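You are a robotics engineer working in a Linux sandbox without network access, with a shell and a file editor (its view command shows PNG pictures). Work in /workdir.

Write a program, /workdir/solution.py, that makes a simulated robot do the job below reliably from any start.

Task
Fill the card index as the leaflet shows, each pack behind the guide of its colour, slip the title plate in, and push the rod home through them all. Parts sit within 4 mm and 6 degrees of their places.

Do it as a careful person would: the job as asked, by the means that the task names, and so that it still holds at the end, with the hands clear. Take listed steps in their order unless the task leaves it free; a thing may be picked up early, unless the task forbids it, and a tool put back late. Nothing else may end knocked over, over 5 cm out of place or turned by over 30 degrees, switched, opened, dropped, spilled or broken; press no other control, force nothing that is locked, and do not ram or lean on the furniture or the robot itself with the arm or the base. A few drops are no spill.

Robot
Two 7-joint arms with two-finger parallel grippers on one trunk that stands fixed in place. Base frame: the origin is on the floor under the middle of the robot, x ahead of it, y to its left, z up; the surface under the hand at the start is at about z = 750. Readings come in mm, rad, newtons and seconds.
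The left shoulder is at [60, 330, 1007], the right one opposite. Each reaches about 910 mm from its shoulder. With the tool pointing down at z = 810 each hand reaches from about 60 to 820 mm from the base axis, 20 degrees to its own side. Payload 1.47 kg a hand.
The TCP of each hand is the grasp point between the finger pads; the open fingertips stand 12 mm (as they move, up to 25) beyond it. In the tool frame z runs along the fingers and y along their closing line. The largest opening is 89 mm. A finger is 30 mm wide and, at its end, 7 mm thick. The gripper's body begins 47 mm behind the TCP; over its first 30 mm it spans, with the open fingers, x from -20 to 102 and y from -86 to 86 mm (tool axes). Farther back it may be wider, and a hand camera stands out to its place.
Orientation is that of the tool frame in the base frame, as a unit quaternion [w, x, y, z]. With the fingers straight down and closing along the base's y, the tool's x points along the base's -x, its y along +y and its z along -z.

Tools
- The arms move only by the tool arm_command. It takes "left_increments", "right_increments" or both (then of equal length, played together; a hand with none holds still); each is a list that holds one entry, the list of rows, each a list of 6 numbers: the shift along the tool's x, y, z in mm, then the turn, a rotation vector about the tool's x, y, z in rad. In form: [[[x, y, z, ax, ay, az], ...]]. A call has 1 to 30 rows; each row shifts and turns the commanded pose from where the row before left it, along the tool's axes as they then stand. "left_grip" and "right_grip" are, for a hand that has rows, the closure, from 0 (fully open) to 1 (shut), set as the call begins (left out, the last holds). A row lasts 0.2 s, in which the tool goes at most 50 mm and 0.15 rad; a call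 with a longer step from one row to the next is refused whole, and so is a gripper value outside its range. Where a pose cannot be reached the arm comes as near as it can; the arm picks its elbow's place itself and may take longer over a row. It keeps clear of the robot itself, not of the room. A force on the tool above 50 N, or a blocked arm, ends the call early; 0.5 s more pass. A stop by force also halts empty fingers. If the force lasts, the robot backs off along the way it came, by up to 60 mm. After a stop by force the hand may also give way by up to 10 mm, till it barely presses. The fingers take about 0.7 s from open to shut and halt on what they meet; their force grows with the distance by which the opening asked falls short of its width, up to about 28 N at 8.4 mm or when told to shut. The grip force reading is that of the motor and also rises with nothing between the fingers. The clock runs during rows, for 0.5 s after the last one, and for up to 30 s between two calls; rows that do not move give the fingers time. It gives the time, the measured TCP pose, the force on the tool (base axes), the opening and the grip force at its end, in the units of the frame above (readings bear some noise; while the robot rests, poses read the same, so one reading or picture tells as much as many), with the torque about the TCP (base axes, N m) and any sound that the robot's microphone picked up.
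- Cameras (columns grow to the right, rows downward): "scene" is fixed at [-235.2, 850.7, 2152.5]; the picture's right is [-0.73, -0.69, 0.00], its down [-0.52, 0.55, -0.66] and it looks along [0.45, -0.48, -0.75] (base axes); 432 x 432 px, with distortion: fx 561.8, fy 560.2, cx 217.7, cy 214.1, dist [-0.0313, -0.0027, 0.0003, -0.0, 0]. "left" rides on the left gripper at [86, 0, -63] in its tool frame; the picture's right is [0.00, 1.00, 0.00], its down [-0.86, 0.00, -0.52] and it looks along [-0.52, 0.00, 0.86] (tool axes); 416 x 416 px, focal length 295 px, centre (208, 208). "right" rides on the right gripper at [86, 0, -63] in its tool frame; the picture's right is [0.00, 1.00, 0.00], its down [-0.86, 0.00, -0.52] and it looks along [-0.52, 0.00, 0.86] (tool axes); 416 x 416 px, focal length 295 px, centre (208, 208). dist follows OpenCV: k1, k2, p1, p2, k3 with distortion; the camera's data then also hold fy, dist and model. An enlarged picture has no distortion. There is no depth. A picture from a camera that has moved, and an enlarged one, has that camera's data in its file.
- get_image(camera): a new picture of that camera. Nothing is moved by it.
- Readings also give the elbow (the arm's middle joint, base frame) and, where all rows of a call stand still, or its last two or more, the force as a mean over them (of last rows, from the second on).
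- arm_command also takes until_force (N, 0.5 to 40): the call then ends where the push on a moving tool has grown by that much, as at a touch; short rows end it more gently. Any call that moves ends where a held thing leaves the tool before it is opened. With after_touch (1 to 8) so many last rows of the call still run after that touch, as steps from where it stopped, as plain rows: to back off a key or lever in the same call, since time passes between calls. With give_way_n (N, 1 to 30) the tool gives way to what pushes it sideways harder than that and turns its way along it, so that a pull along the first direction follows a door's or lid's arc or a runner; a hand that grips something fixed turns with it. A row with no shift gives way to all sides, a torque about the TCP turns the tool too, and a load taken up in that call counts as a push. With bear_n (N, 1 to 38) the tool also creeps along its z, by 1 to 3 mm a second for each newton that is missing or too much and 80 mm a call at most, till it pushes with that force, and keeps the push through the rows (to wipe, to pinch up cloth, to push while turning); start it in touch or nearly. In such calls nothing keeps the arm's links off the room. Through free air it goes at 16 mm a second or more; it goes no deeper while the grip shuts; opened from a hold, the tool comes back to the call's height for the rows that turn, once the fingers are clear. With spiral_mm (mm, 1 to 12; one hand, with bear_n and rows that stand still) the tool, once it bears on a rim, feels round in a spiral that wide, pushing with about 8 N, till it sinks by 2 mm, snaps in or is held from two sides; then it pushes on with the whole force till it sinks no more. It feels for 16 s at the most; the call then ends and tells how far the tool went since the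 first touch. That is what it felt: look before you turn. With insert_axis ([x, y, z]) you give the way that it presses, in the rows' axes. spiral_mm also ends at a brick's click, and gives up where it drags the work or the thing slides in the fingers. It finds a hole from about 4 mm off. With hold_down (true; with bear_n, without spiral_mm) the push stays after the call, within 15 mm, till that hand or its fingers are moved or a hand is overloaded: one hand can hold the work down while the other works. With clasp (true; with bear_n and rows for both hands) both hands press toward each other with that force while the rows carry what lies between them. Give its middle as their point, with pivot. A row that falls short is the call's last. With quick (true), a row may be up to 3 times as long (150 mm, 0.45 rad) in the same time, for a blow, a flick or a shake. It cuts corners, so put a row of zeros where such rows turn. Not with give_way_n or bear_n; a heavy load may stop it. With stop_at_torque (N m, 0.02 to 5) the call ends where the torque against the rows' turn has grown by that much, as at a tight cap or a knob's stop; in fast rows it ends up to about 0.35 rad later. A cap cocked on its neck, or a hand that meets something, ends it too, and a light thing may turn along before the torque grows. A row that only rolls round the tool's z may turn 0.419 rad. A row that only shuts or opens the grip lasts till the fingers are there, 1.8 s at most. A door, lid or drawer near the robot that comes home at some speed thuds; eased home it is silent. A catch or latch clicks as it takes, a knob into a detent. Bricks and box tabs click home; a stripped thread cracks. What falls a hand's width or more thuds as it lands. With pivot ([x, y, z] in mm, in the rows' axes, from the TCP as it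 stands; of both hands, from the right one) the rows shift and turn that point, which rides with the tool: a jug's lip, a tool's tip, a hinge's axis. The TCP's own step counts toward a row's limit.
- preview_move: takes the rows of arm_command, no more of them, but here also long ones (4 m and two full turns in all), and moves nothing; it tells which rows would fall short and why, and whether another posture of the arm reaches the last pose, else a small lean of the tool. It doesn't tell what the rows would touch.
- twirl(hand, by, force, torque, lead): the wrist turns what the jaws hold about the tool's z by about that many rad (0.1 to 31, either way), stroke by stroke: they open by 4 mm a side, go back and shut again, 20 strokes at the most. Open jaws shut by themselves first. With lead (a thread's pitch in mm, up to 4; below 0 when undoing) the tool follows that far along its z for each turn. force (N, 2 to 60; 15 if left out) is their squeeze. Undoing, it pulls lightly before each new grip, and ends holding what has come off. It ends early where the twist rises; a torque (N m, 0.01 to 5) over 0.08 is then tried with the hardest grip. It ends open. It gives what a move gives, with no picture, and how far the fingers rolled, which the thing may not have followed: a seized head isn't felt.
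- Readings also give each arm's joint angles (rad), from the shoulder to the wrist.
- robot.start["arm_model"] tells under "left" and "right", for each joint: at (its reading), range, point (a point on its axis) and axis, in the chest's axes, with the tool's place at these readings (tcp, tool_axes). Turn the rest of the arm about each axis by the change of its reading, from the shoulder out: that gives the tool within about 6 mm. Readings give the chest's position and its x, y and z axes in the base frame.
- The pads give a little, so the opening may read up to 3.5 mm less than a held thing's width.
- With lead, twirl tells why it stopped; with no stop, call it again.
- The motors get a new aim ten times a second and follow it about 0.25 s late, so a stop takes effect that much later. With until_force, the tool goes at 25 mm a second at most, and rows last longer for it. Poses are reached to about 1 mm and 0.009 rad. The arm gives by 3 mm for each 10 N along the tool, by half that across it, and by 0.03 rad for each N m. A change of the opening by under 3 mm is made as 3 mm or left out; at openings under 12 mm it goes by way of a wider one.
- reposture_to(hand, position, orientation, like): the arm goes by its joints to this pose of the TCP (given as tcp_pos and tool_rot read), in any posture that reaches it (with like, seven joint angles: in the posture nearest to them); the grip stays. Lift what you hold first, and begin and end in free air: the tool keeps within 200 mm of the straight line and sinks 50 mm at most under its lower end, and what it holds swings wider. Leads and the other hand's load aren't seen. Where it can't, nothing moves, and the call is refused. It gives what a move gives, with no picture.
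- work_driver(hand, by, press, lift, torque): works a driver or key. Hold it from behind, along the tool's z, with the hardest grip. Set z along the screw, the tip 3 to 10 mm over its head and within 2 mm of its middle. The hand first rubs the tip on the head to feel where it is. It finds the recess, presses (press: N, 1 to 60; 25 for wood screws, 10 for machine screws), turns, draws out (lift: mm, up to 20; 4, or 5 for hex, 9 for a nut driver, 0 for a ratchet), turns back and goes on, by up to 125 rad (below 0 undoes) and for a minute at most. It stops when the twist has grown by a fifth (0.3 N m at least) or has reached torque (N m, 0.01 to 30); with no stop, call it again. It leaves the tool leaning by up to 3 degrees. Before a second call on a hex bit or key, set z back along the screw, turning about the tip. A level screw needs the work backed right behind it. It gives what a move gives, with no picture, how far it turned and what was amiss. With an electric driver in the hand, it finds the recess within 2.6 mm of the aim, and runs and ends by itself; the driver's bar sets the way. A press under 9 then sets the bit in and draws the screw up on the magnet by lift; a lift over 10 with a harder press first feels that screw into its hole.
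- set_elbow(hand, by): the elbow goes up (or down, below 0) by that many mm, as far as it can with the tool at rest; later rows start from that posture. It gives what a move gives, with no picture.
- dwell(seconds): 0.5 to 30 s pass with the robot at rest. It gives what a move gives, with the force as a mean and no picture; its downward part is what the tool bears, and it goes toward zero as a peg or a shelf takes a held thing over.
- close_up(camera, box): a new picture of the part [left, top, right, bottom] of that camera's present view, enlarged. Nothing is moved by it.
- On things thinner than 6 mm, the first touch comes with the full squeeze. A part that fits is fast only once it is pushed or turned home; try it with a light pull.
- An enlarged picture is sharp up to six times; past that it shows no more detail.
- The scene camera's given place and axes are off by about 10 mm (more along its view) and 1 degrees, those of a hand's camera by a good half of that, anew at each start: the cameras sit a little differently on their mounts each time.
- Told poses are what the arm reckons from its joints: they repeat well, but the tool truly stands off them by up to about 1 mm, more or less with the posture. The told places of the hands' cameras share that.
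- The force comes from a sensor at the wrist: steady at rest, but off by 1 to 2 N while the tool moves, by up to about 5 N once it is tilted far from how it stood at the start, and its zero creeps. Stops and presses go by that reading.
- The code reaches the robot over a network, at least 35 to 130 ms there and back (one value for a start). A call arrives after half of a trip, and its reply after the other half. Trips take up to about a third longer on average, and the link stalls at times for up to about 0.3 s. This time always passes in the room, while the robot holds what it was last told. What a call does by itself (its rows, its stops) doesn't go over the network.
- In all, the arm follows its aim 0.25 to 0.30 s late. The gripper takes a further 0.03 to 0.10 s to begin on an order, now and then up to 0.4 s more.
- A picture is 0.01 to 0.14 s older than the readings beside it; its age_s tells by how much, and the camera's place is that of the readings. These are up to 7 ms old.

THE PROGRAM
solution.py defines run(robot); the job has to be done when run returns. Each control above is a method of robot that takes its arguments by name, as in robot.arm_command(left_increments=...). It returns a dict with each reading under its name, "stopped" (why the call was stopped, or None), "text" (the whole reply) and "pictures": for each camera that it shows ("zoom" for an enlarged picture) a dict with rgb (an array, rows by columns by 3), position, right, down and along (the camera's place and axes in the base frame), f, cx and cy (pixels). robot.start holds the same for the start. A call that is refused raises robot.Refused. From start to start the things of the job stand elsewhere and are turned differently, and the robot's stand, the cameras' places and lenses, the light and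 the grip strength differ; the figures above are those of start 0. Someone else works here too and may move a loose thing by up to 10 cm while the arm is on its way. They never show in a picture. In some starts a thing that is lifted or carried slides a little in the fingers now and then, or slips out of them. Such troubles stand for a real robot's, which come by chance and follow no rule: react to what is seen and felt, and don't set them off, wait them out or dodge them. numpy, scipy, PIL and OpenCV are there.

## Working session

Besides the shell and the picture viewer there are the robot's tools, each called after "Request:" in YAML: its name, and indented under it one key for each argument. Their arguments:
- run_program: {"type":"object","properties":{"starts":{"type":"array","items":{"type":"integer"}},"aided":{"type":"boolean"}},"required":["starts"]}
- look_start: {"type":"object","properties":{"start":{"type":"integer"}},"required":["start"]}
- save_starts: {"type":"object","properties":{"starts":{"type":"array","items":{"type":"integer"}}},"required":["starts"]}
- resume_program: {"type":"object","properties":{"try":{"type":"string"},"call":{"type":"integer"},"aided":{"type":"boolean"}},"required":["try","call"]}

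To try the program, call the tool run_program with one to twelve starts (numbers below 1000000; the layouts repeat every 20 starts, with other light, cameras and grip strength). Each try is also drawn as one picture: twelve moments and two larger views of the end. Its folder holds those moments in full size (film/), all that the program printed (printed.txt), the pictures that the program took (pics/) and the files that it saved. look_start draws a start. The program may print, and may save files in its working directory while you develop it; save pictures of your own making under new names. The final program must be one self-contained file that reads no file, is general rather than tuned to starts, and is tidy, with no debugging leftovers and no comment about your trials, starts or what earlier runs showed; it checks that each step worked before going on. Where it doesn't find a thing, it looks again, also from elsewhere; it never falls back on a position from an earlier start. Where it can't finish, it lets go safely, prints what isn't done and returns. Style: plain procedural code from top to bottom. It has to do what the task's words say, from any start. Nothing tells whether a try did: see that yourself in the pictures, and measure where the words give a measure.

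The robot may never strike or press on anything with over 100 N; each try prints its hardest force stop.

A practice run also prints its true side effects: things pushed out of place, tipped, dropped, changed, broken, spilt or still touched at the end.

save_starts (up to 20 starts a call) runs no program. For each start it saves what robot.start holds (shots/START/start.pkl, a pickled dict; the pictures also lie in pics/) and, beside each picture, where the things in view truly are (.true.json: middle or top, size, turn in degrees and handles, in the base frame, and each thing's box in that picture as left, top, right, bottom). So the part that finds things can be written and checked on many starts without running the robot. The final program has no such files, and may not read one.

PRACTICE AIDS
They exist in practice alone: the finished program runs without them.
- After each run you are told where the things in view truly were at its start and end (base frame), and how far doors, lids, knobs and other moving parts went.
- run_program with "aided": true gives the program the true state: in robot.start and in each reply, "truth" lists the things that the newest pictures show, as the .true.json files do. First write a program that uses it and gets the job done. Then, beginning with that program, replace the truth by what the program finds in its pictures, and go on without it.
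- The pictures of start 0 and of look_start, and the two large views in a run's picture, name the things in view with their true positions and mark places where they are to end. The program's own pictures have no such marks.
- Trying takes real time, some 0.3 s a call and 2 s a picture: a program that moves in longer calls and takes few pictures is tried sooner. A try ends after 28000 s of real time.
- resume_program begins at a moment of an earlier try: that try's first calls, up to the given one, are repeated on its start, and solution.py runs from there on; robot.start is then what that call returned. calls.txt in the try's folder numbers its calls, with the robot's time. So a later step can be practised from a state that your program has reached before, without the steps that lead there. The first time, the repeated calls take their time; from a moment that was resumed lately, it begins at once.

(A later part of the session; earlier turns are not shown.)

```bash
cd /workdir && ls && ls src dev runs && cat src/a_geom.py src/b_shapes.py src/c_fit.py
```

```text
__pycache__
dev
pics
runs
shots
solution.py
src
start0
v
dev:
base.py
casecams.pkl
collect.py
draw.py
ed.py
exp1.py
fitgeo.py
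hooks.py
lib.py
mk.sh
mont.py
plan.py
proto.py
rect.py
show.py
t1.py
t2.py
t3.py
t4.py
t5.py
t6.py
t7.py
t8.py
trace.py

runs:
002_start9
003_start6
004_start6
005_start10
006_start16
007_start16
008_start16
009_start16
010_start16
011_start3
011_start6
012_start20
012_start21
013_start22
014_start22
015_start22
016_start22
017_start22
018_start23
018_start25

src:
a_geom.py
b_shapes.py
c_fit.py
d_arms.py
e_things.py
f_survey.py
g_case.py
h_cards.py
i_rod.py
"""Fills the card index: back stop, six packs with their guides, title plate, rod.

Lengths are in mm and angles in degrees unless said otherwise. A pose is a 4 x 4 matrix in
the base frame. Every thing has its own frame: x across it, y from its front to its back, z up.
"""
from types import SimpleNamespace

import cv2
import numpy as np
from scipy.ndimage import gaussian_filter1d
from scipy.optimize import least_squares, linear_sum_assignment
from scipy.spatial.transform import Rotation

# ---------------------------------------------------------------- poses

X, Y, Z = np.eye(3)


def turn(axis, degrees):
    return Rotation.from_rotvec(np.radians(degrees) * axis).as_matrix()


def pose(place=(0, 0, 0), axes=np.eye(3)):
    T = np.eye(4)
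    T[:3, :3], T[:3, 3] = axes, place
    return T


def inverse(T):
    return pose(-T[:3, :3].T @ T[:3, 3], T[:3, :3].T)


def apply(T, points):
    return np.asarray(points, float) @ T[:3, :3].T + T[:3, 3]


def shifted(T, by):
    return pose(T[:3, 3] + by, T[:3, :3])


def nudged(T, step):
    """T moved by three shifts and three turns in its own axes."""
    return T @ pose(step[:3], Rotation.from_rotvec(step[3:]).as_matrix())


def between(A, B):
    """The step that nudges A to B."""
    D = inverse(A) @ B
    return np.r_[D[:3, 3], Rotation.from_matrix(D[:3, :3]).as_rotvec()]


def apart(A, B):
    """Distance (mm) and angle (degrees) between two poses."""
    step = between(A, B)
    return np.linalg.norm(step[:3]), np.degrees(np.linalg.norm(step[3:]))


def yaw_of(T):
    return np.degrees(np.arctan2(T[1, 0], T[0, 0]))


def wrap(degrees):
    return (degrees + 180) % 360 - 180


def spread(x, y, z, about_x, about_y, about_z):
    """An uncertainty in mm and degrees along a thing's own axes."""
    return np.r_[x, y, z, np.radians([about_x, about_y, about_z])]


# ---------------------------------------------------------------- shapes

def block(x0, x1, y0, y1, z0, z1):
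    return np.sort([[x0, y0, z0], [x1, y1, z1]], axis=0).astype(float)


def both_sides(x0, x1, y0, y1, z0, z1):
    return [block(x0, x1, y0, y1, z0, z1), block(-x0, -x1, y0, y1, z0, z1)]


def inside(blocks, points):
    points = points[:, None]
    return ((points > blocks[:, 0]) & (points < blocks[:, 1])).all(2).any(1)


def stroke(start, end, radius=0.0, step=3.0):
    """Rows of point, direction and radius along an edge; a radius makes it a round bar's outline."""
    start, end = np.array(start, float), np.array(end, float)
    length = np.linalg.norm(end - start)
    count = max(1, round(length / step))
    points = start + np.outer((np.arange(count) + 0.5) / count, end - start)
    return np.c_[points, np.tile(np.r_[(end - start) / length, radius], (count, 1))]


def creases(blocks, axes=(0, 1, 2), step=3.0):
    """The edges of a solid that is made of blocks."""
    blocks, edges = np.array(blocks), []
    for corners in blocks:
        for a in axes:
            e, f, g = np.roll(np.eye(3), -a, axis=0)
            for i, j in np.ndindex(2, 2):
                foot = corners[i] * f + corners[j] * g
                edge = stroke(foot + corners[0] * e, foot + corners[1] * e, step=step)
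                filled = sum(inside(blocks, edge[:, :3] + u * f + v * g) * 1
                             for u in (-0.1, 0.1) for v in (-0.1, 0.1))
                edges.append(edge[filled % 2 == 1])
    return np.vstack(edges)


def bar(y0, y1, radius, step=3.0):
    return np.vstack([stroke((0, y0, 0), (0, y1, 0), r, step) for r in (radius, -radius)])


def shape_of(blocks, *edges):
    return SimpleNamespace(blocks=np.array(blocks), edges=np.vstack(edges or [creases(blocks)]))


def slab(width, thickness, height):
    return block(-width / 2, width / 2, -thickness / 2, thickness / 2, 0, height)


def case_shape():
    walls = [block(-61.4, 61.4, 0, 12, 0, 87.8), block(-61.4, 61.4, 201.4, 213.4, 0, 59.8),
             block(-53.6, 53.6, 12, 201.4, 0, 8.3), *both_sides(53.6, 61.4, 12, 201.4, 0, 51.6)]
    ribs = [rib for y in np.r_[12.2 + 28 * np.arange(7), 21.4 + 28 * np.arange(6)]
            for rib in both_sides(48, 53.6, y, y + 6, 8.3, 46.5)]
    holder = [block(-34, 34, -5.8, 0, 45, 49), *both_sides(31, 34, -5.8, 0, 49, 76),
              *both_sides(26, 31, -5.8, -3.4, 49, 74)]
    rib_edges = creases(ribs, axes=[2], step=6)
    return shape_of(walls + ribs + holder, creases(walls), creases(holder),
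                    rib_edges[abs(rib_edges[:, 0]) < 50])


def guide_shape(tab):
    body = slab(105, 2.4, 77.5)
    return shape_of([body, block(tab - 14, tab + 14, -1.2, 1.2, 77.5, 94)])


def stand_shape(half_length, slots, slot_width):
    ends = np.r_[-half_length, np.add.outer(slots, [-slot_width / 2, slot_width / 2]).ravel(), half_length]
    return shape_of([block(-58, 58, -half_length, half_length, 0, 8)]
                    + [block(-58, 58, y0, y1, 8, 26) for y0, y1 in ends.reshape(-1, 2)])


def rod_shape():
    return shape_of([block(-1.5, 1.5, -93, 117.5, -1.5, 1.5), block(-6, 6, -117.5, -100, -6, 6)],
                    bar(-92, 113, 2.3), bar(-116, -102, 9, step=1.5), bar(-98, -93.5, 5.75, step=1.5))


def joined(*members):
    """One shape from several, each given with its pose in the whole."""
    blocks = [np.sort(apply(T, shape.blocks), axis=1) for shape, T in members]
    edges = [np.c_[apply(T, shape.edges[:, :3]), shape.edges[:, 3:6] @ T[:3, :3].T, shape.edges[:, 6]]
             for shape, T in members]
    return shape_of(np.vstack(blocks), *edges)


RACK_SLOTS = 36.0 * np.arange(6) - 90
SORTER_SLOTS = 32.0 * np.arange(7) - 96
CASE = case_shape()
RACK = stand_shape(110, RACK_SLOTS, 13.5)
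SORTER = stand_shape(116, SORTER_SLOTS, 3.4)
PACK = shape_of([slab(105, 12, 74)])
STOP = shape_of([slab(105, 14, 70)])
PLATE = shape_of([slab(60, 2.4, 40)])
ROD = rod_shape()


# ---------------------------------------------------------------- fitting shapes to pictures

def view_of(picture, eye):
    """A picture taken from the camera pose `eye`, as brightness and two colour differences."""
    rgb = np.asarray(picture['rgb'], np.float32)
    r, g, b = np.moveaxis(np.log(cv2.GaussianBlur(rgb, (0, 0), 0.5) + 20), 2, 0)
    tones = np.dstack([(r + g + b) / 3, 0.7 * (r - b), 0.8 * (g - (r + b) / 2)])
    return SimpleNamespace(rgb=rgb, tones=tones, eye=eye, f=picture['f'], hands=[],
                           centre=np.array([picture['cx'], picture['cy']]) - 0.5)


def project(view, points):
    """Pixels of these points, and which of them lie in the picture."""
    local = apply(inverse(view.eye), points)
    pixels = view.f * local[..., :2] / np.maximum(local[..., 2:], 1) + view.centre
    rows, columns = view.rgb.shape[:2]
    return pixels, (local[..., 2] > 20) & ((pixels > 3) & (pixels < (columns - 4, rows - 4))).all(-1)


def pick_up(image, pixels):
    return cv2.remap(image, pixels.astype(np.float32), None, cv2.INTER_LINEAR,
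                     borderMode=cv2.BORDER_REPLICATE)


def unhidden(view, points, solids):
    """Which points the camera sees past the solids, each a pair of shape and pose."""
    seen = project(view, points)[1]
    for shape, T in list(solids) + view.hands:
        starts = apply(inverse(T), points[seen])[:, None]
        rays = apply(inverse(T), view.eye[:3, 3]) - starts + 1e-9
        a, b = (shape.blocks[:, 0] + 0.1 - starts) / rays, (shape.blocks[:, 1] - 0.1 - starts) / rays
        enter, leave = np.minimum(a, b).max(2), np.maximum(a, b).min(2)
        seen[seen] = ~((enter < leave) & (leave > 0) & (enter < 1)).any(1)
    return seen


def trace(view, shape, T, others):
    """The visible edge points: pixels, normals, and how a nudge of the shape moves them across."""
    points, along, radius = shape.edges[:, :3], shape.edges[:, 3:6], shape.edges[:, 6:]
    rays = points - apply(inverse(T), view.eye[:3, 3])
    across = np.cross(along, rays / np.linalg.norm(rays, axis=1, keepdims=True))
    slant = np.linalg.norm(across, axis=1, keepdims=True) + 1e-9
    points = points + radius * across / slant
    keep = unhidden(view, apply(T, points), [(shape, T), *others]) & (slant[:, 0] > 0.2)
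    points, across = points[keep], (across / slant)[keep]
    to_eye = inverse(view.eye) @ T
    planes = across @ to_eye[:3, :3].T
    flat = np.linalg.norm(planes[:, :2], axis=1, keepdims=True)
    scale = view.f / apply(to_eye, points)[:, 2:] / flat
    return (project(view, apply(T, points))[0], planes[:, :2] / flat,
            scale * np.c_[across, np.cross(points, across)])


def edge_peaks(view, pixels, normals, offsets):
    """Strength (0 to 1) and exact offset of the picture's edges along each normal."""
    line = pixels[:, None] + offsets[:, None] * normals[:, None]
    sideways = normals[:, None, ::-1] * (1, -1)
    profile = sum(pick_up(view.tones, line + k * sideways) for k in (-1.4, 0, 1.4)) / 3
    slope = np.linalg.norm(gaussian_filter1d(profile, 1.1, axis=1, order=1), axis=2) * 2
    before, after = np.roll(slope, 1, 1), np.roll(slope, -1, 1)
    peak = (slope > before) & (slope >= after)
    peak[:, [0, -1]] = False
    exact = offsets + 0.25 * (before - after) / np.minimum(before + after - 2 * slope, -1e-9) * peak
    return peak * slope ** 2 / (slope ** 2 + 0.025 ** 2), exact


def measure_edges(views, shape, T, others, reach):
    offsets = np.arange(-reach, reach + 0.1, 0.5)
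    found = []
    for view in views:
        pixels, normals, gains = trace(view, shape, T, others)
        if len(pixels):
            found.append((gains, *edge_peaks(view, pixels, normals, offsets)))
    return [np.vstack(column) for column in zip(*found)]


def search(views, shape, T, others, slack):
    """The nudge, within the slack, that lays the most model edges on picture edges."""
    reach = 60
    found = measure_edges(views, shape, T, others, reach)
    if not found:
        return np.zeros(6)
    random = np.random.default_rng(0)
    chosen = random.permutation(len(found[0]))[:400]
    gains, peaks = found[0][chosen], found[1][chosen]
    first = np.arange(len(gains)) * peaks.shape[1] + 2 * reach
    stiffness = gains.T @ gains / len(gains)
    steps = np.vstack([np.zeros(6), random.normal(size=(2500, 6)) * slack * 1.2])
    widest = np.clip(np.sqrt(np.diag(stiffness) @ slack ** 2) / 3, 1.0, 4.0)
    for width in np.geomspace(widest, 0.7, 7):
        near = np.minimum(gaussian_filter1d(peaks, 2 * width, axis=1) * 5 * width, 1)
        near -= 0.6 * gaussian_filter1d(near, 6 * width, axis=1)
        cells = first + np.clip(np.rint(2 * steps @ gains.T), -2 * reach, 2 * reach).astype(int)
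        score = near.ravel()[cells].mean(1) - 0.004 * ((steps / slack) ** 2).sum(1)
        best = steps[np.argsort(-score)[:50]]
        scatter = np.linalg.inv(stiffness / (0.6 * width) ** 2 + np.diag(4 / slack ** 2))
        tries = random.multivariate_normal(np.zeros(6), scatter, (20, 50)) * random.random((20, 50, 1)) * 1.5
        steps = np.vstack([best, (best + tries).reshape(-1, 6)])
    return steps[0]


def fit(views, shape, guess, slack, others=()):
    """The shape's pose in these views, near the guess, and the share of its edges that is seen there."""
    T = nudged(guess, search(views, shape, guess, others, slack))
    share = 0.0
    for width in (1.5, 1.0, 0.7, 0.6):
        found = measure_edges(views, shape, T, others, 5)
        if not found or len(found[0]) < 12:
            return guess, 0.0
        gains, peaks, offsets = found
        step, moved = np.zeros(6), between(guess, T)
        for _ in range(4):
            match = peaks * np.exp(-0.5 * ((offsets - (gains @ step)[:, None]) / width) ** 2)
            best = np.arange(len(gains)), match.argmax(1)
            weighted = gains.T * match[best]
            step = np.linalg.solve(weighted @ gains + np.diag(2 / slack ** 2),
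                                   weighted @ offsets[best] - 2 * moved / slack ** 2)
        T, share = nudged(T, step), match[best].mean()
    return T, share


# ---------------------------------------------------------------- finding shapes anywhere on the table

CELL = 3.0
GRID = np.dstack(np.meshgrid(np.arange(60, 1080, CELL), np.arange(-750, 750, CELL), indexing='ij'))


def edge_map(views, height):
    """Edges as they would lie in a level plane at this height, each as its doubled angle."""
    total, count = np.zeros(GRID.shape[:2], np.complex64), np.zeros(GRID.shape[:2], np.float32)
    for view in views:
        pixels, seen = project(view, np.dstack([GRID, np.full(GRID.shape[:2], height)]))
        flat = pick_up(cv2.GaussianBlur(view.tones, (0, 0), 0.6 * view.f / 300), pixels)
        slope = cv2.Sobel(flat, -1, 0, 1) + 1j * cv2.Sobel(flat, -1, 1, 0)
        edges = (slope ** 2).sum(2)
        total += seen * edges / (abs(edges) + 0.3 ** 2)
        count += seen
    return total / np.maximum(count, 1.5)


def sweep(views, shape, height, yaws, wanted):
    """The likeliest poses of an upright shape with its origin at this height, by its level edges."""
    sky = SimpleNamespace(eye=pose((0, 0, 5000), turn(X, 180)), f=1.0, centre=50, rgb=np.zeros((100, 100)), hands=[])
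    edges = shape.edges[(shape.edges[:, 5] == 0) & (shape.edges[:, 2] >= shape.edges[:, 2].max() * 0.25)]
    edges = edges[unhidden(sky, edges[:, :3] + 0.3 * Z, [(shape, np.eye(4))])]
    edges = edges[np.random.default_rng(0).permutation(len(edges))[:140]]
    margin = int(np.linalg.norm(edges[:, :2], axis=1).max() / CELL) + 2
    maps = {z: np.pad(edge_map(views, height + z), margin) for z in set(edges[:, 2])}
    rows, columns = GRID.shape[:2]
    scores = np.zeros((len(yaws), rows, columns), np.float32)
    for score, yaw in zip(scores, yaws):
        cells = np.rint(edges[:, :3] @ turn(Z, yaw).T / CELL).astype(int) + margin
        for (i, j, _), edge in zip(cells, edges):
            normal = np.exp(-2j * (np.arctan2(edge[4], edge[3]) + np.radians(yaw + 90)))
            score += (maps[edge[2]][i:i + rows, j:j + columns] * np.complex64(normal)).real
    poses = []
    for _ in range(wanted):
        k, i, j = np.unravel_index(scores.argmax(), scores.shape)
        poses.append(pose((*GRID[i, j], height), turn(Z, yaws[k])))
        scores[abs(wrap(yaws - yaws[k])) < 15, max(i - 4, 0):i + 5, max(j - 4, 0):j + 5] = 0
    return poses
```

```bash
cd /workdir && cat src/d_arms.py src/e_things.py src/f_survey.py
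```

```text
# ---------------------------------------------------------------- the arms

TABLE = 750.0
STILL = [0.0] * 6
MOUNT = pose((86.1, 0, -63), turn(Y, -31.13) @ turn(Z, 90))
LEFT = SimpleNamespace(name='left', side=1)
RIGHT = SimpleNamespace(name='right', side=-1)


class Trouble(Exception):
    """A step that did not work."""


def connect(robot):
    chest = pose(robot.start['chest position'], np.array(robot.start['chest axes']).T)
    for arm, other in ((LEFT, RIGHT), (RIGHT, LEFT)):
        model = robot.start['arm_model'][arm.name]
        axes = np.array(model['axis']) @ chest[:3, :3].T
        arm.robot, arm.other, arm.mount = robot, other, MOUNT
        arm.zero, arm.range = np.array(model['at']), np.array(model['range'])
        arm.points = apply(chest, model['point'])
        arm.axes = axes / np.linalg.norm(axes, axis=1, keepdims=True)
        arm.tool_at_zero = chest @ pose(model['tcp'], np.array(model['tool_axes']).T)
    read(robot.start)
    LEFT.aim, RIGHT.aim = LEFT.tool, RIGHT.tool


def read(reply):
    """Notes a reply's readings and tells why its call was stopped, if it was."""
    for arm in (LEFT, RIGHT):
        if arm.name + '_tcp_pos' in reply:
            axes = Rotation.from_quat(reply[arm.name + '_tool_rot'], scalar_first=True).as_matrix()
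            arm.tool = pose(reply[arm.name + '_tcp_pos'], axes)
            arm.force = np.array(reply[arm.name + '_ft_force'], float)
            arm.opening = reply[arm.name + '_grip_width']
            arm.joints = np.array(reply[arm.name + '_joint angles'])
    return reply['stopped']


def pointing(heading, lean=0.0):
    """Tool axes with the camera facing this way; a lean tips the fingers toward where it faces."""
    return turn(Z, heading) @ turn(Y, 180 - lean)


def solve_joints(arm, goal, twist):
    """Joint angles that reach the goal with this twist of the upper arm, and the elbow's place."""
    joints, free = np.array([0.5, 0, twist, 1.5, 0, 1.3, 0]), [0, 1, 3, 4, 5, 6]
    for _ in range(50):
        T, points, axes = np.eye(4), [], []
        turns = Rotation.from_rotvec(arm.axes * (joints - arm.zero)[:, None]).as_matrix()
        for point, axis, R in zip(arm.points, arm.axes, turns):
            points.append(apply(T, point))
            axes.append(T[:3, :3] @ axis)
            T = T @ pose(point - R @ point, R)
        T = T @ arm.tool_at_zero
        miss = np.r_[(goal - T)[:3, 3] / 300, Rotation.from_matrix(goal[:3, :3] @ T[:3, :3].T).as_rotvec()]
        if abs(miss).max() < 1e-3:
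            return joints, points[3]
        gains = np.c_[np.cross(axes, T[:3, 3] - np.array(points)) / 300, axes][free].T
        step = gains.T @ np.linalg.solve(gains @ gains.T + 1e-3 * np.eye(6), miss)
        joints[free] += step * min(1, 0.4 / abs(step).max())
        joints[6] = np.radians(wrap(np.degrees(joints[6])))
        joints[:6] = np.clip(joints[:6], arm.range[:6, 0] + 0.05, arm.range[:6, 1] - 0.05)
    return None, None


def posture(arm, goal):
    """Joint angles for the goal that keep the elbow tucked in and the wrist off its stop, or None."""
    for twist in (0, 0.3, 0.6):
        joints, elbow = solve_joints(arm, goal, twist)
        if joints is None:
            return None
        if arm.side * (elbow[1] - arm.points[0, 1]) < 70 and abs(joints[6]) < arm.range[6, 1] - 0.15:
            return joints
    return None


def rows_between(start, goal, pace):
    """Rows for a straight move, at `pace` mm a row with turns to match."""
    rotation = between(start, goal)[3:]
    shift = (goal - start)[:3, 3]
    count = int(max(np.linalg.norm(shift) / pace, np.linalg.norm(rotation) / min(0.14, pace / 200))) + 1
    axes = start[:3, :3] @ Rotation.from_rotvec(np.outer(np.arange(count), rotation / count)).as_matrix()
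    return [np.r_[R.T @ shift / count, rotation / count].tolist() for R in axes]


def play(arm, rows, **options):
    for first in range(0, len(rows), 30):
        stopped = read(arm.robot.arm_command(**{arm.name + '_increments': [rows[first:first + 30]]}, **options))
        if stopped:
            return stopped
    return None


def glide(arm, *goals, pace=40, **options):
    """Moves straight through the goals; tells why it stopped short, if it did.

    Rows add to the commanded pose, `arm.aim`, which the measured one only roughly follows."""
    rows = [row for start, goal in zip((arm.aim, *goals), goals) for row in rows_between(start, goal, pace)]
    stopped = play(arm, rows + [STILL], **options)
    precise = not stopped and apart(arm.aim, goals[-1])[0] < 60 and apart(arm.tool, goals[-1])[0] < 1.5
    arm.aim = nudged(goals[-1], 0.3 * between(goals[-1], arm.tool)) if precise else arm.tool
    return stopped


def move(arm, *goals, pace=40):
    """A move through free air."""
    stopped = glide(arm, *goals, pace=pace)
    if stopped or apart(arm.tool, goals[-1])[0] > 8:
        raise Trouble(f'the {arm.name} hand did not get there ({stopped or "out of reach"})')


def settle(arm, goal, tip=(0, 0, 0)):
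    """Comes down to the goal, and again if the tool's point `tip` is off: the joints ignore tiny steps."""
    move(arm, goal, pace=15)
    for _ in range(3):
        if np.linalg.norm((apply(arm.tool, tip) - apply(goal, tip))[:2]) < 0.55:
            return
        move(arm, shifted(goal, 6 * Z), goal, pace=4)


def swing(arm, goal):
    """A wide move by the joints, between two places high over the table."""
    joints = posture(arm, goal)
    if joints is None:
        raise Trouble(f'out of the {arm.name} arm\'s reach')
    quaternion = Rotation.from_matrix(goal[:3, :3]).as_quat(scalar_first=True)
    stopped = read(arm.robot.reposture_to(hand=arm.name, position=goal[:3, 3].tolist(),
                                          orientation=quaternion.tolist(), like=joints.tolist()))
    arm.aim = arm.tool
    if stopped:
        raise Trouble(f'the {arm.name} arm was stopped ({stopped})')


def set_jaws(arm, opening):
    play(arm, [STILL] * 2, **{arm.name + '_grip': float(np.clip(1 - (opening + 1) / 90, 0, 1)) if opening else 1.0})


def hand_shape(arm, whole):
    gap = max(arm.opening, 0) / 2
    tip = 25 - 13 * (gap / 44.5) ** 2
    fingers = [block(-17, 17, side * gap, side * (gap + 15), -47, tip + 2) for side in (1, -1)]
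    return SimpleNamespace(blocks=np.array(fingers + [block(-40, 105, -60, 60, -250, -47)] * whole))


def look(arm, at=None):
    """A picture from this hand: the whole view, or enlarged to just hold the points `at`."""
    read(arm.robot.dwell(seconds=0.5))
    eye = arm.tool @ arm.mount
    lens = arm.robot.start['pictures'][arm.name]
    size = len(lens['rgb'])
    side = size
    if at is not None:
        local = apply(inverse(eye), at)
        pixels = np.clip(lens['f'] * local[:, :2] / np.maximum(local[:, 2:], 1) + (lens['cx'], lens['cy']), 0, size)
        side = np.clip(np.ptp(pixels, axis=0).max() + 30, size / 4, size)
    if side > 0.9 * size:
        picture = arm.robot.get_image(camera=arm.name)['pictures'][arm.name]
    else:
        corner = np.clip((pixels.min(0) + pixels.max(0) - side) / 2, 0, size - side)
        box = np.r_[corner, corner + side].round().tolist()
        picture = arm.robot.close_up(camera=arm.name, box=box)['pictures']['zoom']
    view = view_of(picture, eye)
    view.arm, view.tool = arm, arm.tool
    view.hands = [(hand_shape(arm, False), arm.tool), (hand_shape(arm.other, True), arm.other.tool)]
    return view


# ---------------------------------------------------------------- the things of the job

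FINGERTIP = 24.0
LEAFLET_ORDER = ('orange', 'green', 'pink', 'blue', 'yellow', 'grey')  # from the back to the front
TABS = (37.5, 22.5, 7.5, -7.5, -22.5, -37.5)


def thing(name, shape, paint, **more):
    """`local` is its pose on its `base`: a stand, the case, an arm, or None for the room."""
    return SimpleNamespace(name=name, shape=shape, paint=paint, base=None, local=None, **more)


def card(name, shape, paint, seat, grip_x, lowest, lean=0):
    """A part that is held by its faces at the top; `lowest` is how far down the fingertips may go in the case."""
    low, high = shape.blocks[:, 0].min(0), shape.blocks[:, 1].max(0)
    tips = pose((grip_x, 0, high[2] - 11), pointing(180, lean))
    return thing(name, shape, paint, seat=pose(seat), grip=tips @ pose(-FINGERTIP * Z),
                 thickness=high[1] - low[1], lowest=lowest)


case = thing('case', CASE, 'wood')
rack = thing('rack', RACK, 'wood')
sorter = thing('sorter', SORTER, 'wood')
rod = thing('rod', ROD, 'brass')
stop = card('back stop', STOP, 'black', (0, 193.2, 8), 0, 65, lean=-18)
plate = card('title plate', PLATE, 'red', (0, -2, 49), 0, 89.5)
packs, guides = [], []
for number, (colour, tab) in enumerate(zip(LEAFLET_ORDER, TABS)):
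    behind = TABS[number - 1]
    aside = behind - np.sign(behind) * min(abs(behind), 34) if abs(behind) > 34 else behind - np.sign(behind) * 34
    packs.append(card(colour + ' pack', PACK, colour, (0, 173.8 - 28 * number, 8),
                      aside if abs(behind) < 34 else 0, 88 if number else 80))
    guides.append(card(colour + ' guide', guide_shape(tab), colour, (0, 159.8 - 28 * number, 8), tab, 89.5))
CARDS = [stop, *[part for pair in zip(packs, guides) for part in pair], plate]
THINGS = [case, rack, sorter, rod, *CARDS]


def where(item):
    if item.base is None:
        return item.local
    return (item.base.tool if hasattr(item.base, 'tool') else where(item.base)) @ item.local


def put(item, T, base=None):
    item.base, item.local = base, np.eye(4)
    item.local = T if base is None else inverse(where(item)) @ T


def scenery(*but):
    """Everything else that has been found, as solids that may hide an edge."""
    return [(item.shape, where(item)) for item in THINGS
            if item.local is not None and not any(item is other for other in but)]


def corners(item):
    low, high = item.shape.blocks[:, 0].min(0), item.shape.blocks[:, 1].max(0)
    return apply(where(item), [np.where(pick, high, low) for pick in np.ndindex(2, 2, 2)])


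def upright(T, about=(0, 0, 0)):
    """The pose stood upright about one of its points."""
    axes = turn(Z, yaw_of(T))
    return pose(apply(T, about) - axes @ about, axes)


# ---------------------------------------------------------------- looking over the table

STANDING = spread(3, 3, 0.7, 0.15, 0.15, 1.2)


def aside(arm, axes):
    """A pose high over the arm's own side of the table."""
    return pose((450, 280 * arm.side, 1100), axes)


def rest(arm):
    swing(arm, aside(arm, pointing(180, -10)))


def aimed(arm, target, axes, distance):
    """The tool pose from which this hand's camera looks at the target."""
    return pose(target - apply(pose(axes=axes) @ arm.mount, distance * Z), axes)


def overview():
    views = []
    for arm in (RIGHT, LEFT):
        for y in (370, 110):
            move(arm, pose((490, y * arm.side, 1180), pointing(180, -35)))
            views.append(look(arm))
        move(arm, aside(arm, pointing(180, -10)))
    return views


def calibrate(arm):
    """Finds how the camera really sits on the hand, from views of the case all round."""
    middle = pose((0, 107, 40))
    target = (case.local @ middle)[:3, 3]
    tools, sightings = [], []
    for heading in (-105, -35, 35, 105):
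        axes = turn(Y, -20) @ pointing(180 - 30 * arm.side + heading)
        goal = aimed(arm, target, axes, 310)
        if posture(arm, goal) is None:
            continue
        (move if tools else swing)(arm, goal)
        view = look(arm)
        T, share = fit([view], CASE, case.local, spread(7, 7, 7, 1, 1, 2))
        if share > 0.5:
            tools.append(arm.tool)
            sightings.append(inverse(view.eye) @ T @ middle)
    rest(arm)
    if len(tools) < 3:
        raise Trouble(f'the {arm.name} camera could not be checked against the case')

    def misfit(x):
        T = nudged(case.local, (x[6], x[7], 0, 0, 0, x[8])) @ middle
        return np.ravel([between(T, tool @ nudged(MOUNT, x[:6]) @ seen) / spread(0.3, 0.3, 0.4, 0.2, 0.2, 0.1)
                         for tool, seen in zip(tools, sightings)])

    x = least_squares(misfit, np.zeros(9), loss='soft_l1', x_scale='jac').x
    arm.mount = nudged(MOUNT, x[:6])
    case.local = nudged(case.local, (x[6], x[7], 0, 0, 0, x[8]))


def track(item, views):
    """Refits a thing that stands on the table, and looks for it anew if it has been moved."""
    others = scenery(item)
    guess = pose((*item.local[:2, 3], TABLE), turn(Z, yaw_of(item.local)))
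    T, share = fit(views, item.shape, guess, STANDING, others)
    if share < 0.45:
        T = find(item, views)
    item.local = T
```

```bash
cd /workdir && cat src/g_case.py src/h_cards.py src/i_rod.py; echo ------; cat dev/proto.py dev/trace.py dev/mk.sh
```

```text
# ---------------------------------------------------------------- turning the case to face the robot

def outline(item):
    """Points along the edge of a thing's footprint."""
    a, b, d, c = corners(item)[::2, :2]
    return np.vstack([np.linspace(p, q, 24) for p, q in ((a, b), (b, c), (c, d), (d, a))])


def clearance(places, points, half_width, y0, y1):
    """For each (x, y, yaw) of the case: the gap between the points and a rectangle in its frame."""
    offsets = (points @ (1, 1j) - (places[:, :2] @ (1, 1j))[:, None]) * np.exp(-1j * np.radians(places[:, 2:]))
    dx, dy = abs(offsets.real) - half_width, abs(offsets.imag - (y0 + y1) / 2) - (y1 - y0) / 2
    return (np.hypot(np.maximum(dx, 0), np.maximum(dy, 0)) + np.minimum(np.maximum(dx, dy), 0)).min(1)


def work_place():
    """A pose for the case between the stands, with room in front for the rod."""
    stands = np.vstack([outline(rack), outline(sorter)])
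    everything = np.vstack([stands, outline(stop), outline(rod)])
    nearest = max(min(rack.local[0, 3], sorter.local[0, 3]) - 95, 380)
    places = np.array([(x, y, yaw) for x in nearest + np.arange(0, 51, 10)
                       for y in np.arange(-160, 161, 8) for yaw in np.arange(-110, -69, 5)], float)
    room = np.minimum(clearance(places, everything, 62, -6, 214), clearance(places, stands, 25, -260, 0))
    merit = np.minimum(room, 45) - 0.3 * abs(places[:, 2] + 90) - 0.05 * abs(places[:, 1]) - 0.02 * places[:, 0]
    x, y, yaw = places[merit.argmax()]
    return pose((x, y, TABLE), turn(Z, yaw))


def case_route(start, goal, sweep_angle, rise):
    """Poses of the case: up, across, round its middle, and down."""
    middle = np.array([0, 104, 0])
    a, b = apply(start, middle), apply(goal, middle)
    count = int(abs(sweep_angle) / 30) + 2
    stages = [(a, 0), (a + rise * Z, 0), *[(b + rise * Z, angle) for angle in np.linspace(0, sweep_angle, count)],
              (b + 8 * Z, sweep_angle)]
    return [pose(place, turn(Z, yaw_of(start) + angle)) @ pose(-middle) for place, angle in stages]


def case_grip(goal):
    """The arm, its hold on a side wall, and the route, that turn the case most easily."""
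    start, options = upright(case.local), []
    short = wrap(yaw_of(goal) - yaw_of(start))
    for arm, wall, heading, lean, angle in ((a, w, h, l, s) for a in (LEFT, RIGHT) for w in (54.5, -54.5)
                                            for h in (90, 270) for l in (0, -15) for s in (short, short - 360 * np.sign(short))):
        grip = pose((wall, 103.6, 54), pointing(heading, lean))
        tool = start @ grip
        reach = np.hypot(tool[0, 3] - 60, tool[1, 3] - 330 * arm.side)
        options.append((reach + tool[0, 3] + 2 * abs(angle) + 5 * abs(lean), arm, grip, angle))
    for _, arm, grip, angle in sorted(options, key=lambda option: option[0]):
        route = case_route(start, goal, angle, 120)
        postures = [posture(arm, T @ grip) for T in route]
        if all(joints is not None for joints in postures) and abs(np.diff(postures, axis=0)).max() < 1.5:
            return arm, grip, angle
    raise Trouble('the case is out of reach')


def turn_case():
    goal = work_place()
    arm, grip, angle = case_grip(goal)
    swing(arm, shifted(case.local @ grip, 200 * Z))
    set_jaws(arm, 36)
    for rise in (130, 60):
        move(arm, shifted(upright(case.local) @ grip, rise * Z))
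        track(case, [look(arm)])
    settle(arm, shifted(upright(case.local) @ grip, 32 * Z))
    if glide(arm, upright(case.local) @ grip, pace=4, until_force=5):
        raise Trouble('the fingers met something at the case')
    set_jaws(arm, 0)
    route = case_route(upright(case.local), goal, angle, 120)
    move(arm, *[T @ grip for T in route[1:]], pace=20)
    glide(arm, goal @ grip, pace=2, until_force=7)
    set_jaws(arm, 36)
    move(arm, shifted(arm.tool, 150 * Z))
    case.local = goal
    track(case, [look(arm)])
    rest(arm)


# ---------------------------------------------------------------- filing the cards

def arm_for(part):
    return LEFT if where(part)[1, 3] > case.local[1, 3] else RIGHT


def fetch(part):
    """Takes a standing part by its faces and lifts it clear."""
    arm, T = arm_for(part), where(part)
    pinch = apply(part.grip, FINGERTIP * Z)
    swing(arm, shifted(T @ part.grip, 140 * Z))
    stand_by(arm.other)
    set_jaws(arm, part.thickness + 14)
    for rise in (80, 24):
        move(arm, shifted(upright(T, pinch) @ part.grip, rise * Z))
        view = look(arm)
        T, share = fit([view], part.shape, T, spread(2, 2, 0.5, 0.5, 0.2, 1), scenery(part))
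        if share < 0.4:
            raise Trouble(f'the {part.name} is not where it stood')
    goal = upright(T, pinch) @ part.grip
    settle(arm, shifted(goal, 14 * Z), FINGERTIP * Z)
    if glide(arm, goal, pace=3, until_force=4):
        raise Trouble(f'the fingers met something at the {part.name}')
    set_jaws(arm, 0)
    part.base, part.local = arm, inverse(part.grip)
    move(arm, shifted(goal, 25 * Z), pace=8)
    move(arm, shifted(goal, (870 - T[2, 3]) * Z), pace=25)
    return arm


def watch_pose(arm):
    """Where the free hand's camera, between the arms, sees the cards face on."""
    target = apply(case.local, (0, 40, 70))
    return aimed(arm, target, pointing(np.degrees(np.arctan2(target[1], 280)), 23), 345)


def waiting_pose(arm):
    return pose((watch_pose(arm)[0, 3] + 10, 100 * arm.side, 1070), pointing(10 * arm.side, 15))


def stand_by(arm):
    swing(arm, waiting_pose(arm))
    set_jaws(arm, 89)


def withdraw(arm):
    move(arm, aside(arm, arm.aim[:3, :3]))


def inspect(arm, part, slack):
    """Measures the case and the held part with both cameras."""
    own, other = look(arm), look(arm.other, np.vstack([corners(case), corners(part)]))
    track(case, [own])
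    T, share = fit([other], CASE, case.local, spread(2, 2, 1.5, 0.3, 0.3, 0.4), scenery(case))
    other.eye = case.local @ inverse(T) @ other.eye
    T, share = fit([own, other], part.shape, where(part), slack, scenery(part))
    if share < 0.4:
        raise Trouble(f'the {part.name} is not in the fingers')
    put(part, T, arm)


def over_seat(part, rise):
    """The tool pose that holds the part this far over its place."""
    return shifted(upright(case.local) @ part.seat, rise * Z) @ inverse(part.local)


def file_card(part):
    arm = fetch(part)
    floor = part.seat[2, 3]
    mouth = (78 if part is plate else 62 if part is stop else 54) - floor
    move(arm, over_seat(part, 120 - floor), pace=30)
    move(arm.other, watch_pose(arm.other))
    inspect(arm, part, spread(4, 1, 4, 0.5, 3, 0.5))
    ahead = case.local[:3, 1] * (-3 if part is plate else 0)
    glide(arm, shifted(over_seat(part, 106 - floor), ahead), shifted(over_seat(part, mouth + 7), ahead), pace=5, until_force=5)
    inspect(arm, part, spread(1.5, 0.7, 1.5, 0.3, 1, 0.3))
    settle(arm, over_seat(part, mouth + 1), part.local[:3, 3])
    tips = apply(inverse(case.local) @ over_seat(part, 0), FINGERTIP * Z)[2]
    release = max(part.lowest - tips, 0.7)
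    stopped = glide(arm, over_seat(part, max(mouth - 12, release)), pace=2, until_force=5)
    stopped = stopped or glide(arm, over_seat(part, release), pace=4, until_force=7)
    if stopped:
        raise Trouble(f'the {part.name} did not go in')
    set_jaws(arm, part.thickness + 9)
    part.base, part.local = case, part.seat
    move(arm, shifted(arm.aim, 30 * Z), pace=15)
    move(arm, shifted(arm.aim, 60 * Z))
    view = look(arm.other, np.vstack([corners(case), corners(part)]))
    C, share = fit([view], CASE, case.local, spread(2, 2, 1.5, 0.3, 0.3, 0.4), scenery(case))
    view.eye = case.local @ inverse(C) @ view.eye
    T, share = fit([view], part.shape, where(part), spread(1, 0.3, 5, 0.3, 2, 0.2), scenery(part))
    move(arm.other, waiting_pose(arm.other))
    move(arm, shifted(arm.aim, 50 * Z))
    withdraw(arm)


# ---------------------------------------------------------------- the rod

HOLE = 20.0
ROD_TIP = 117.5
ROD_HOME = 93.0 - ROD_TIP + 235.0 - ROD_TIP + ROD_TIP  # placeholder


def rod_at(depth, rise=0.0):
    """The rod's pose in line with the holes, its tip this far into the case."""
    return upright(case.local) @ pose((0, depth - ROD_TIP, HOLE + rise))


def level(T):
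    return upright(T, (0, -44, 0))


def fetch_rod(arm):
    T = where(rod)
    for tilt in (0, 10, 20, 30):
        grip = pose((0, -44, 0), turn(Y, -tilt) @ pointing(90)) @ pose((7 - FINGERTIP) * Z)
        if posture(arm, shifted(T @ grip, (25, 0, 0))) is not None:
            break
    swing(arm, shifted(T @ grip, 190 * Z))
    set_jaws(arm, 17)
    for rise in (170, 60):
        move(arm, shifted(level(T) @ grip, rise * Z))
        T, share = fit([look(arm)], ROD, T, spread(3, 3, 0.5, 0.2, 0.01, 1))
        if share < 0.4:
            raise Trouble('the rod is not where it lay')
    goal = level(T) @ grip
    settle(arm, shifted(goal, 18 * Z), FINGERTIP * Z)
    if glide(arm, goal, pace=3, until_force=4):
        raise Trouble('the fingers met something at the rod')
    set_jaws(arm, 0)
    rod.base, rod.local = arm, inverse(grip)
    move(arm, shifted(goal, 20 * Z), pace=8)
    move(arm, shifted(goal, 110 * Z), pace=25)


def side_view(arm, lean):
    target = apply(case.local, (0, -15, HOLE))
    move(arm, aimed(arm, target, pointing(yaw_of(case.local), lean), 340))
    view = look(arm, apply(case.local, [(0, -200, HOLE), (60, 130, 0), (-60, 130, 90)]))
    T, share = fit([view], CASE, case.local, spread(2, 2, 1.5, 0.3, 0.3, 0.4), scenery(case))
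    view.eye = case.local @ inverse(T) @ view.eye
    return view


def thread_rod():
    arm = RIGHT
    rest(arm.other)
    fetch_rod(arm)
    first, last = yaw_of(where(rod)), yaw_of(case.local) + 360
    turning = [pose((440, -230, 885), turn(Z, yaw)) @ pose((0, 44, 0)) for yaw in np.linspace(first, last, 6)]
    move(arm, *[T @ inverse(rod.local) for T in (*turning, rod_at(-20, 130))], pace=28)
    track(case, [look(arm)])
    glide(arm, rod_at(-20, 30) @ inverse(rod.local), pace=20)
    glide(arm, rod_at(-12) @ inverse(rod.local), pace=5, until_force=5)
    swing(arm.other, aside(arm.other, pointing(-90)))
    for leans in ((-10, 24), (24, -10)):
        views = [side_view(arm.other, lean) for lean in leans]
        T, share = fit(views, ROD, where(rod), spread(1.5, 3, 2, 1.5, 0.01, 0.5), scenery(rod))
        put(rod, T, arm)
        move(arm, rod_at(-14) @ inverse(rod.local), rod_at(-8) @ inverse(rod.local), pace=5)
    move(arm.other, shifted(arm.other.aim, (0, 100, 50)))
    for depth in (15, 45, 75, 105, 128):
        if glide(arm, rod_at(depth) @ inverse(rod.local), pace=3, until_force=6):
            raise Trouble('the rod jams')
    set_jaws(arm, 20)
    move(arm, shifted(arm.aim, 40 * Z), pace=20)
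    set_jaws(arm, 0)

    def pusher(depth, rise=0):
        return rod_at(depth, rise) @ pose((0, -ROD_TIP - 15, FINGERTIP - 11), pointing(90))
    move(arm, pusher(115, 40))
    glide(arm, pusher(115), pace=5, until_force=5)
    for depth in (160, 190, 200, 205, 210, 215, 220):
        if glide(arm, pusher(depth), pace=3, until_force=15):
            break
    move(arm, pusher(190), pusher(190, 150), pace=20)
    views = [side_view(arm.other, lean) for lean in (24,)]
    fit(views, ROD, rod_at(210), spread(0.5, 5, 0.5, 0.2, 0.01, 0.2), scenery(rod))
------
def truths():
    out={}
    for cam in ('left','right','scene'):
        for t in LEFT.robot.get_image(camera=cam)['truth']: out[t['name'],tuple(t['centre'])]=t
    return list(out.values())
def find(item,views):
    t=[t for t in truths() if item.name in t['name']][0]; log('  MOVED',item.name,pv(item.local),pv(truth_pose(t)))
    return fit(views,item.shape,truth_pose(t),STANDING,scenery(item))[0]
def run(robot):
    connect(Counted(robot))
    for arm in (RIGHT,LEFT): rest(arm)
    views=overview(); TR=truths()
    def named(n): return sorted([truth_pose(t) for t in TR if t['name']==n],key=lambda T:T[1,3])
    case.local=named('index case')[0]; stop.local=named('back stop')[0]; rod.local=named('brass rod')[0]
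    P=named('index pack'); G=named('tab guide'); assert len(P)==6 and len(G)==6
    rack.local=P[2]@pose((0,18,-8)); sorter.local=G[3]@pose((0,0,-8))
    for c,y in zip('yellow pink orange grey green blue'.split(),RACK_SLOTS):
        p=packs[LEAFLET_ORDER.index(c)]; p.base,p.local=rack,pose((0,y,8))
    for c,y in zip('blue grey green orange yellow pink'.split(),SORTER_SLOTS):
        p=guides[LEAFLET_ORDER.index(c)]; p.base,p.local=sorter,pose((0,y,8))
    plate.base,plate.local=sorter,pose((0,96,8))
    for arm in (RIGHT,LEFT): calibrate(arm); log('mount',dv(MOUNT,arm.mount),pv(case.local))
    pickle.dump(dict(views=[slim(v) for v in views],mounts={a.name:a.mount for a in (LEFT,RIGHT)},truth=TR,poses={t.name:where(t) for t in THINGS}),open('overview.pkl','wb'))
    try:
        checkpoint('case'); turn_case()
        for part in CARDS:
            checkpoint(part.name); file_card(part)
        checkpoint('rod'); thread_rod()
    except Trouble as e:
        print('TROUBLE',e); log('TROUBLE',e)
    pickle.dump([slim(v) for v in VIEWS],open('views.pkl','wb'))
_fit=fit; COUNT=[0]; DRAW=True
def name_of(shape):
    n=[t.name for t in THINGS if t.shape is shape]
    return (n[0] if len(n)==1 else 'pack') if n else 'group'
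def fit(views,shape,guess,slack,others=()):
    T,q=_fit(views,shape,guess,slack,others); COUNT[0]+=1
    log(f'  fit {COUNT[0]:03d} {name_of(shape)}',''.join(v.arm.name[0] for v in views),round(q,2),'d',dv(guess,T),'at',pv(T))
    if DRAW: Image.fromarray(np.hstack([draw(v,[(shape,T)],others,text=f'{COUNT[0]} {q:.2f}') for v in views])).save(f'f{COUNT[0]:03d}.jpg',quality=88)
    return T,q
ELB={'left':400,'right':400}
_read=read; LAST=[None]
def read(reply):
    s=_read(reply); LAST[0]=reply
    if s: log('  STOP',reply['time_s'],s[:150])
    for h in ('left','right'):
        e=reply.get(h+'_elbow')
        if e is not None and abs(e[1])>ELB[h]+5 and reply['time_s']>12: ELB[h]=abs(e[1]); log('  ELBOW',h,e,reply['time_s'])
    if 'sound' in reply and reply['sound']: log('  SOUND',reply['time_s'],reply['sound'])
    return s
_glide=glide
def glide(arm,*goals,**o):
    s=_glide(arm,*goals,**o)
    if 'until_force' in o or s: log('  glide',LAST[0]['time_s'],arm.name,o,'miss',dv(goals[-1],arm.tool),'F',arm.force,'w',arm.opening,bool(s))
    return s
_jaws=set_jaws
def set_jaws(arm,opening):
    _jaws(arm,opening); log('  jaws',LAST[0]['time_s'],arm.name,opening,arm.opening,LAST[0][arm.name+'_gripper_force'],'F',arm.force)
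_settle=settle
def settle(arm,goal,tip=(0,0,0)):
    t=LAST[0]['time_s']; _settle(arm,goal,tip); log('  settle',arm.name,round(LAST[0]['time_s']-t,1),(apply(arm.tool,tip)-apply(goal,tip)).round(2),round(apart(arm.tool,goal)[1],2),'F',arm.force,'w',arm.opening,'j3',arm.joints[2])
_look=look; VIEWS=[]
def look(arm,at=None):
    v=_look(arm,at); VIEWS.append(v); return v
def slim(v): return dict(rgb=v.rgb.astype('u1'),f=v.f,cx=v.centre[0]+.5,cy=v.centre[1]+.5,eye=v.eye,tool=v.tool,hand=v.arm.name,hands=[(s.blocks,T) for s,T in v.hands])
class Counted:
    def __init__(s,r,start=None,n=0): s.r=r; s.start=start or r.start; s.n=n; s.Refused=r.Refused
    def __getattr__(s,k):
        def call(**a):
            s.n+=1; return getattr(s.r,k)(**a)
        return call
def checkpoint(tag):
    R=LEFT.robot
    pickle.dump(dict(n=R.n,start=R.start,things={t.name:(t.base and t.base.name,t.local,t.grip if hasattr(t,'grip') else None) for t in THINGS},arms={a.name:(a.mount,a.aim,a.tool,a.opening,a.joints,a.force,getattr(a,'cast',None)) for a in (LEFT,RIGHT)}),open(f'cp{R.n}.pkl','wb'))
    log('==',tag,'call',R.n,'t',LAST[0]['time_s'])
def restore(robot,path):
    d=pickle.load(open(path,'rb')); connect(Counted(robot,d['start'],d['n']))
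    by={t.name:t for t in THINGS+[LEFT,RIGHT]}
    for k,(b,l,g) in d['things'].items(): by[k].base,by[k].local=by.get(b),l
    for k,v in d['arms'].items():
        a=by[k]; a.mount,a.aim,a.tool,a.opening,a.joints,a.force,a.cast=v
#!/bin/bash
cd /workdir
if [ -z "$1" ]; then cat src/*.py > solution.py; else cat src/*.py dev/hooks.py dev/draw.py "$@" > solution.py; fi
python3 -m py_compile solution.py && wc -l solution.py
```

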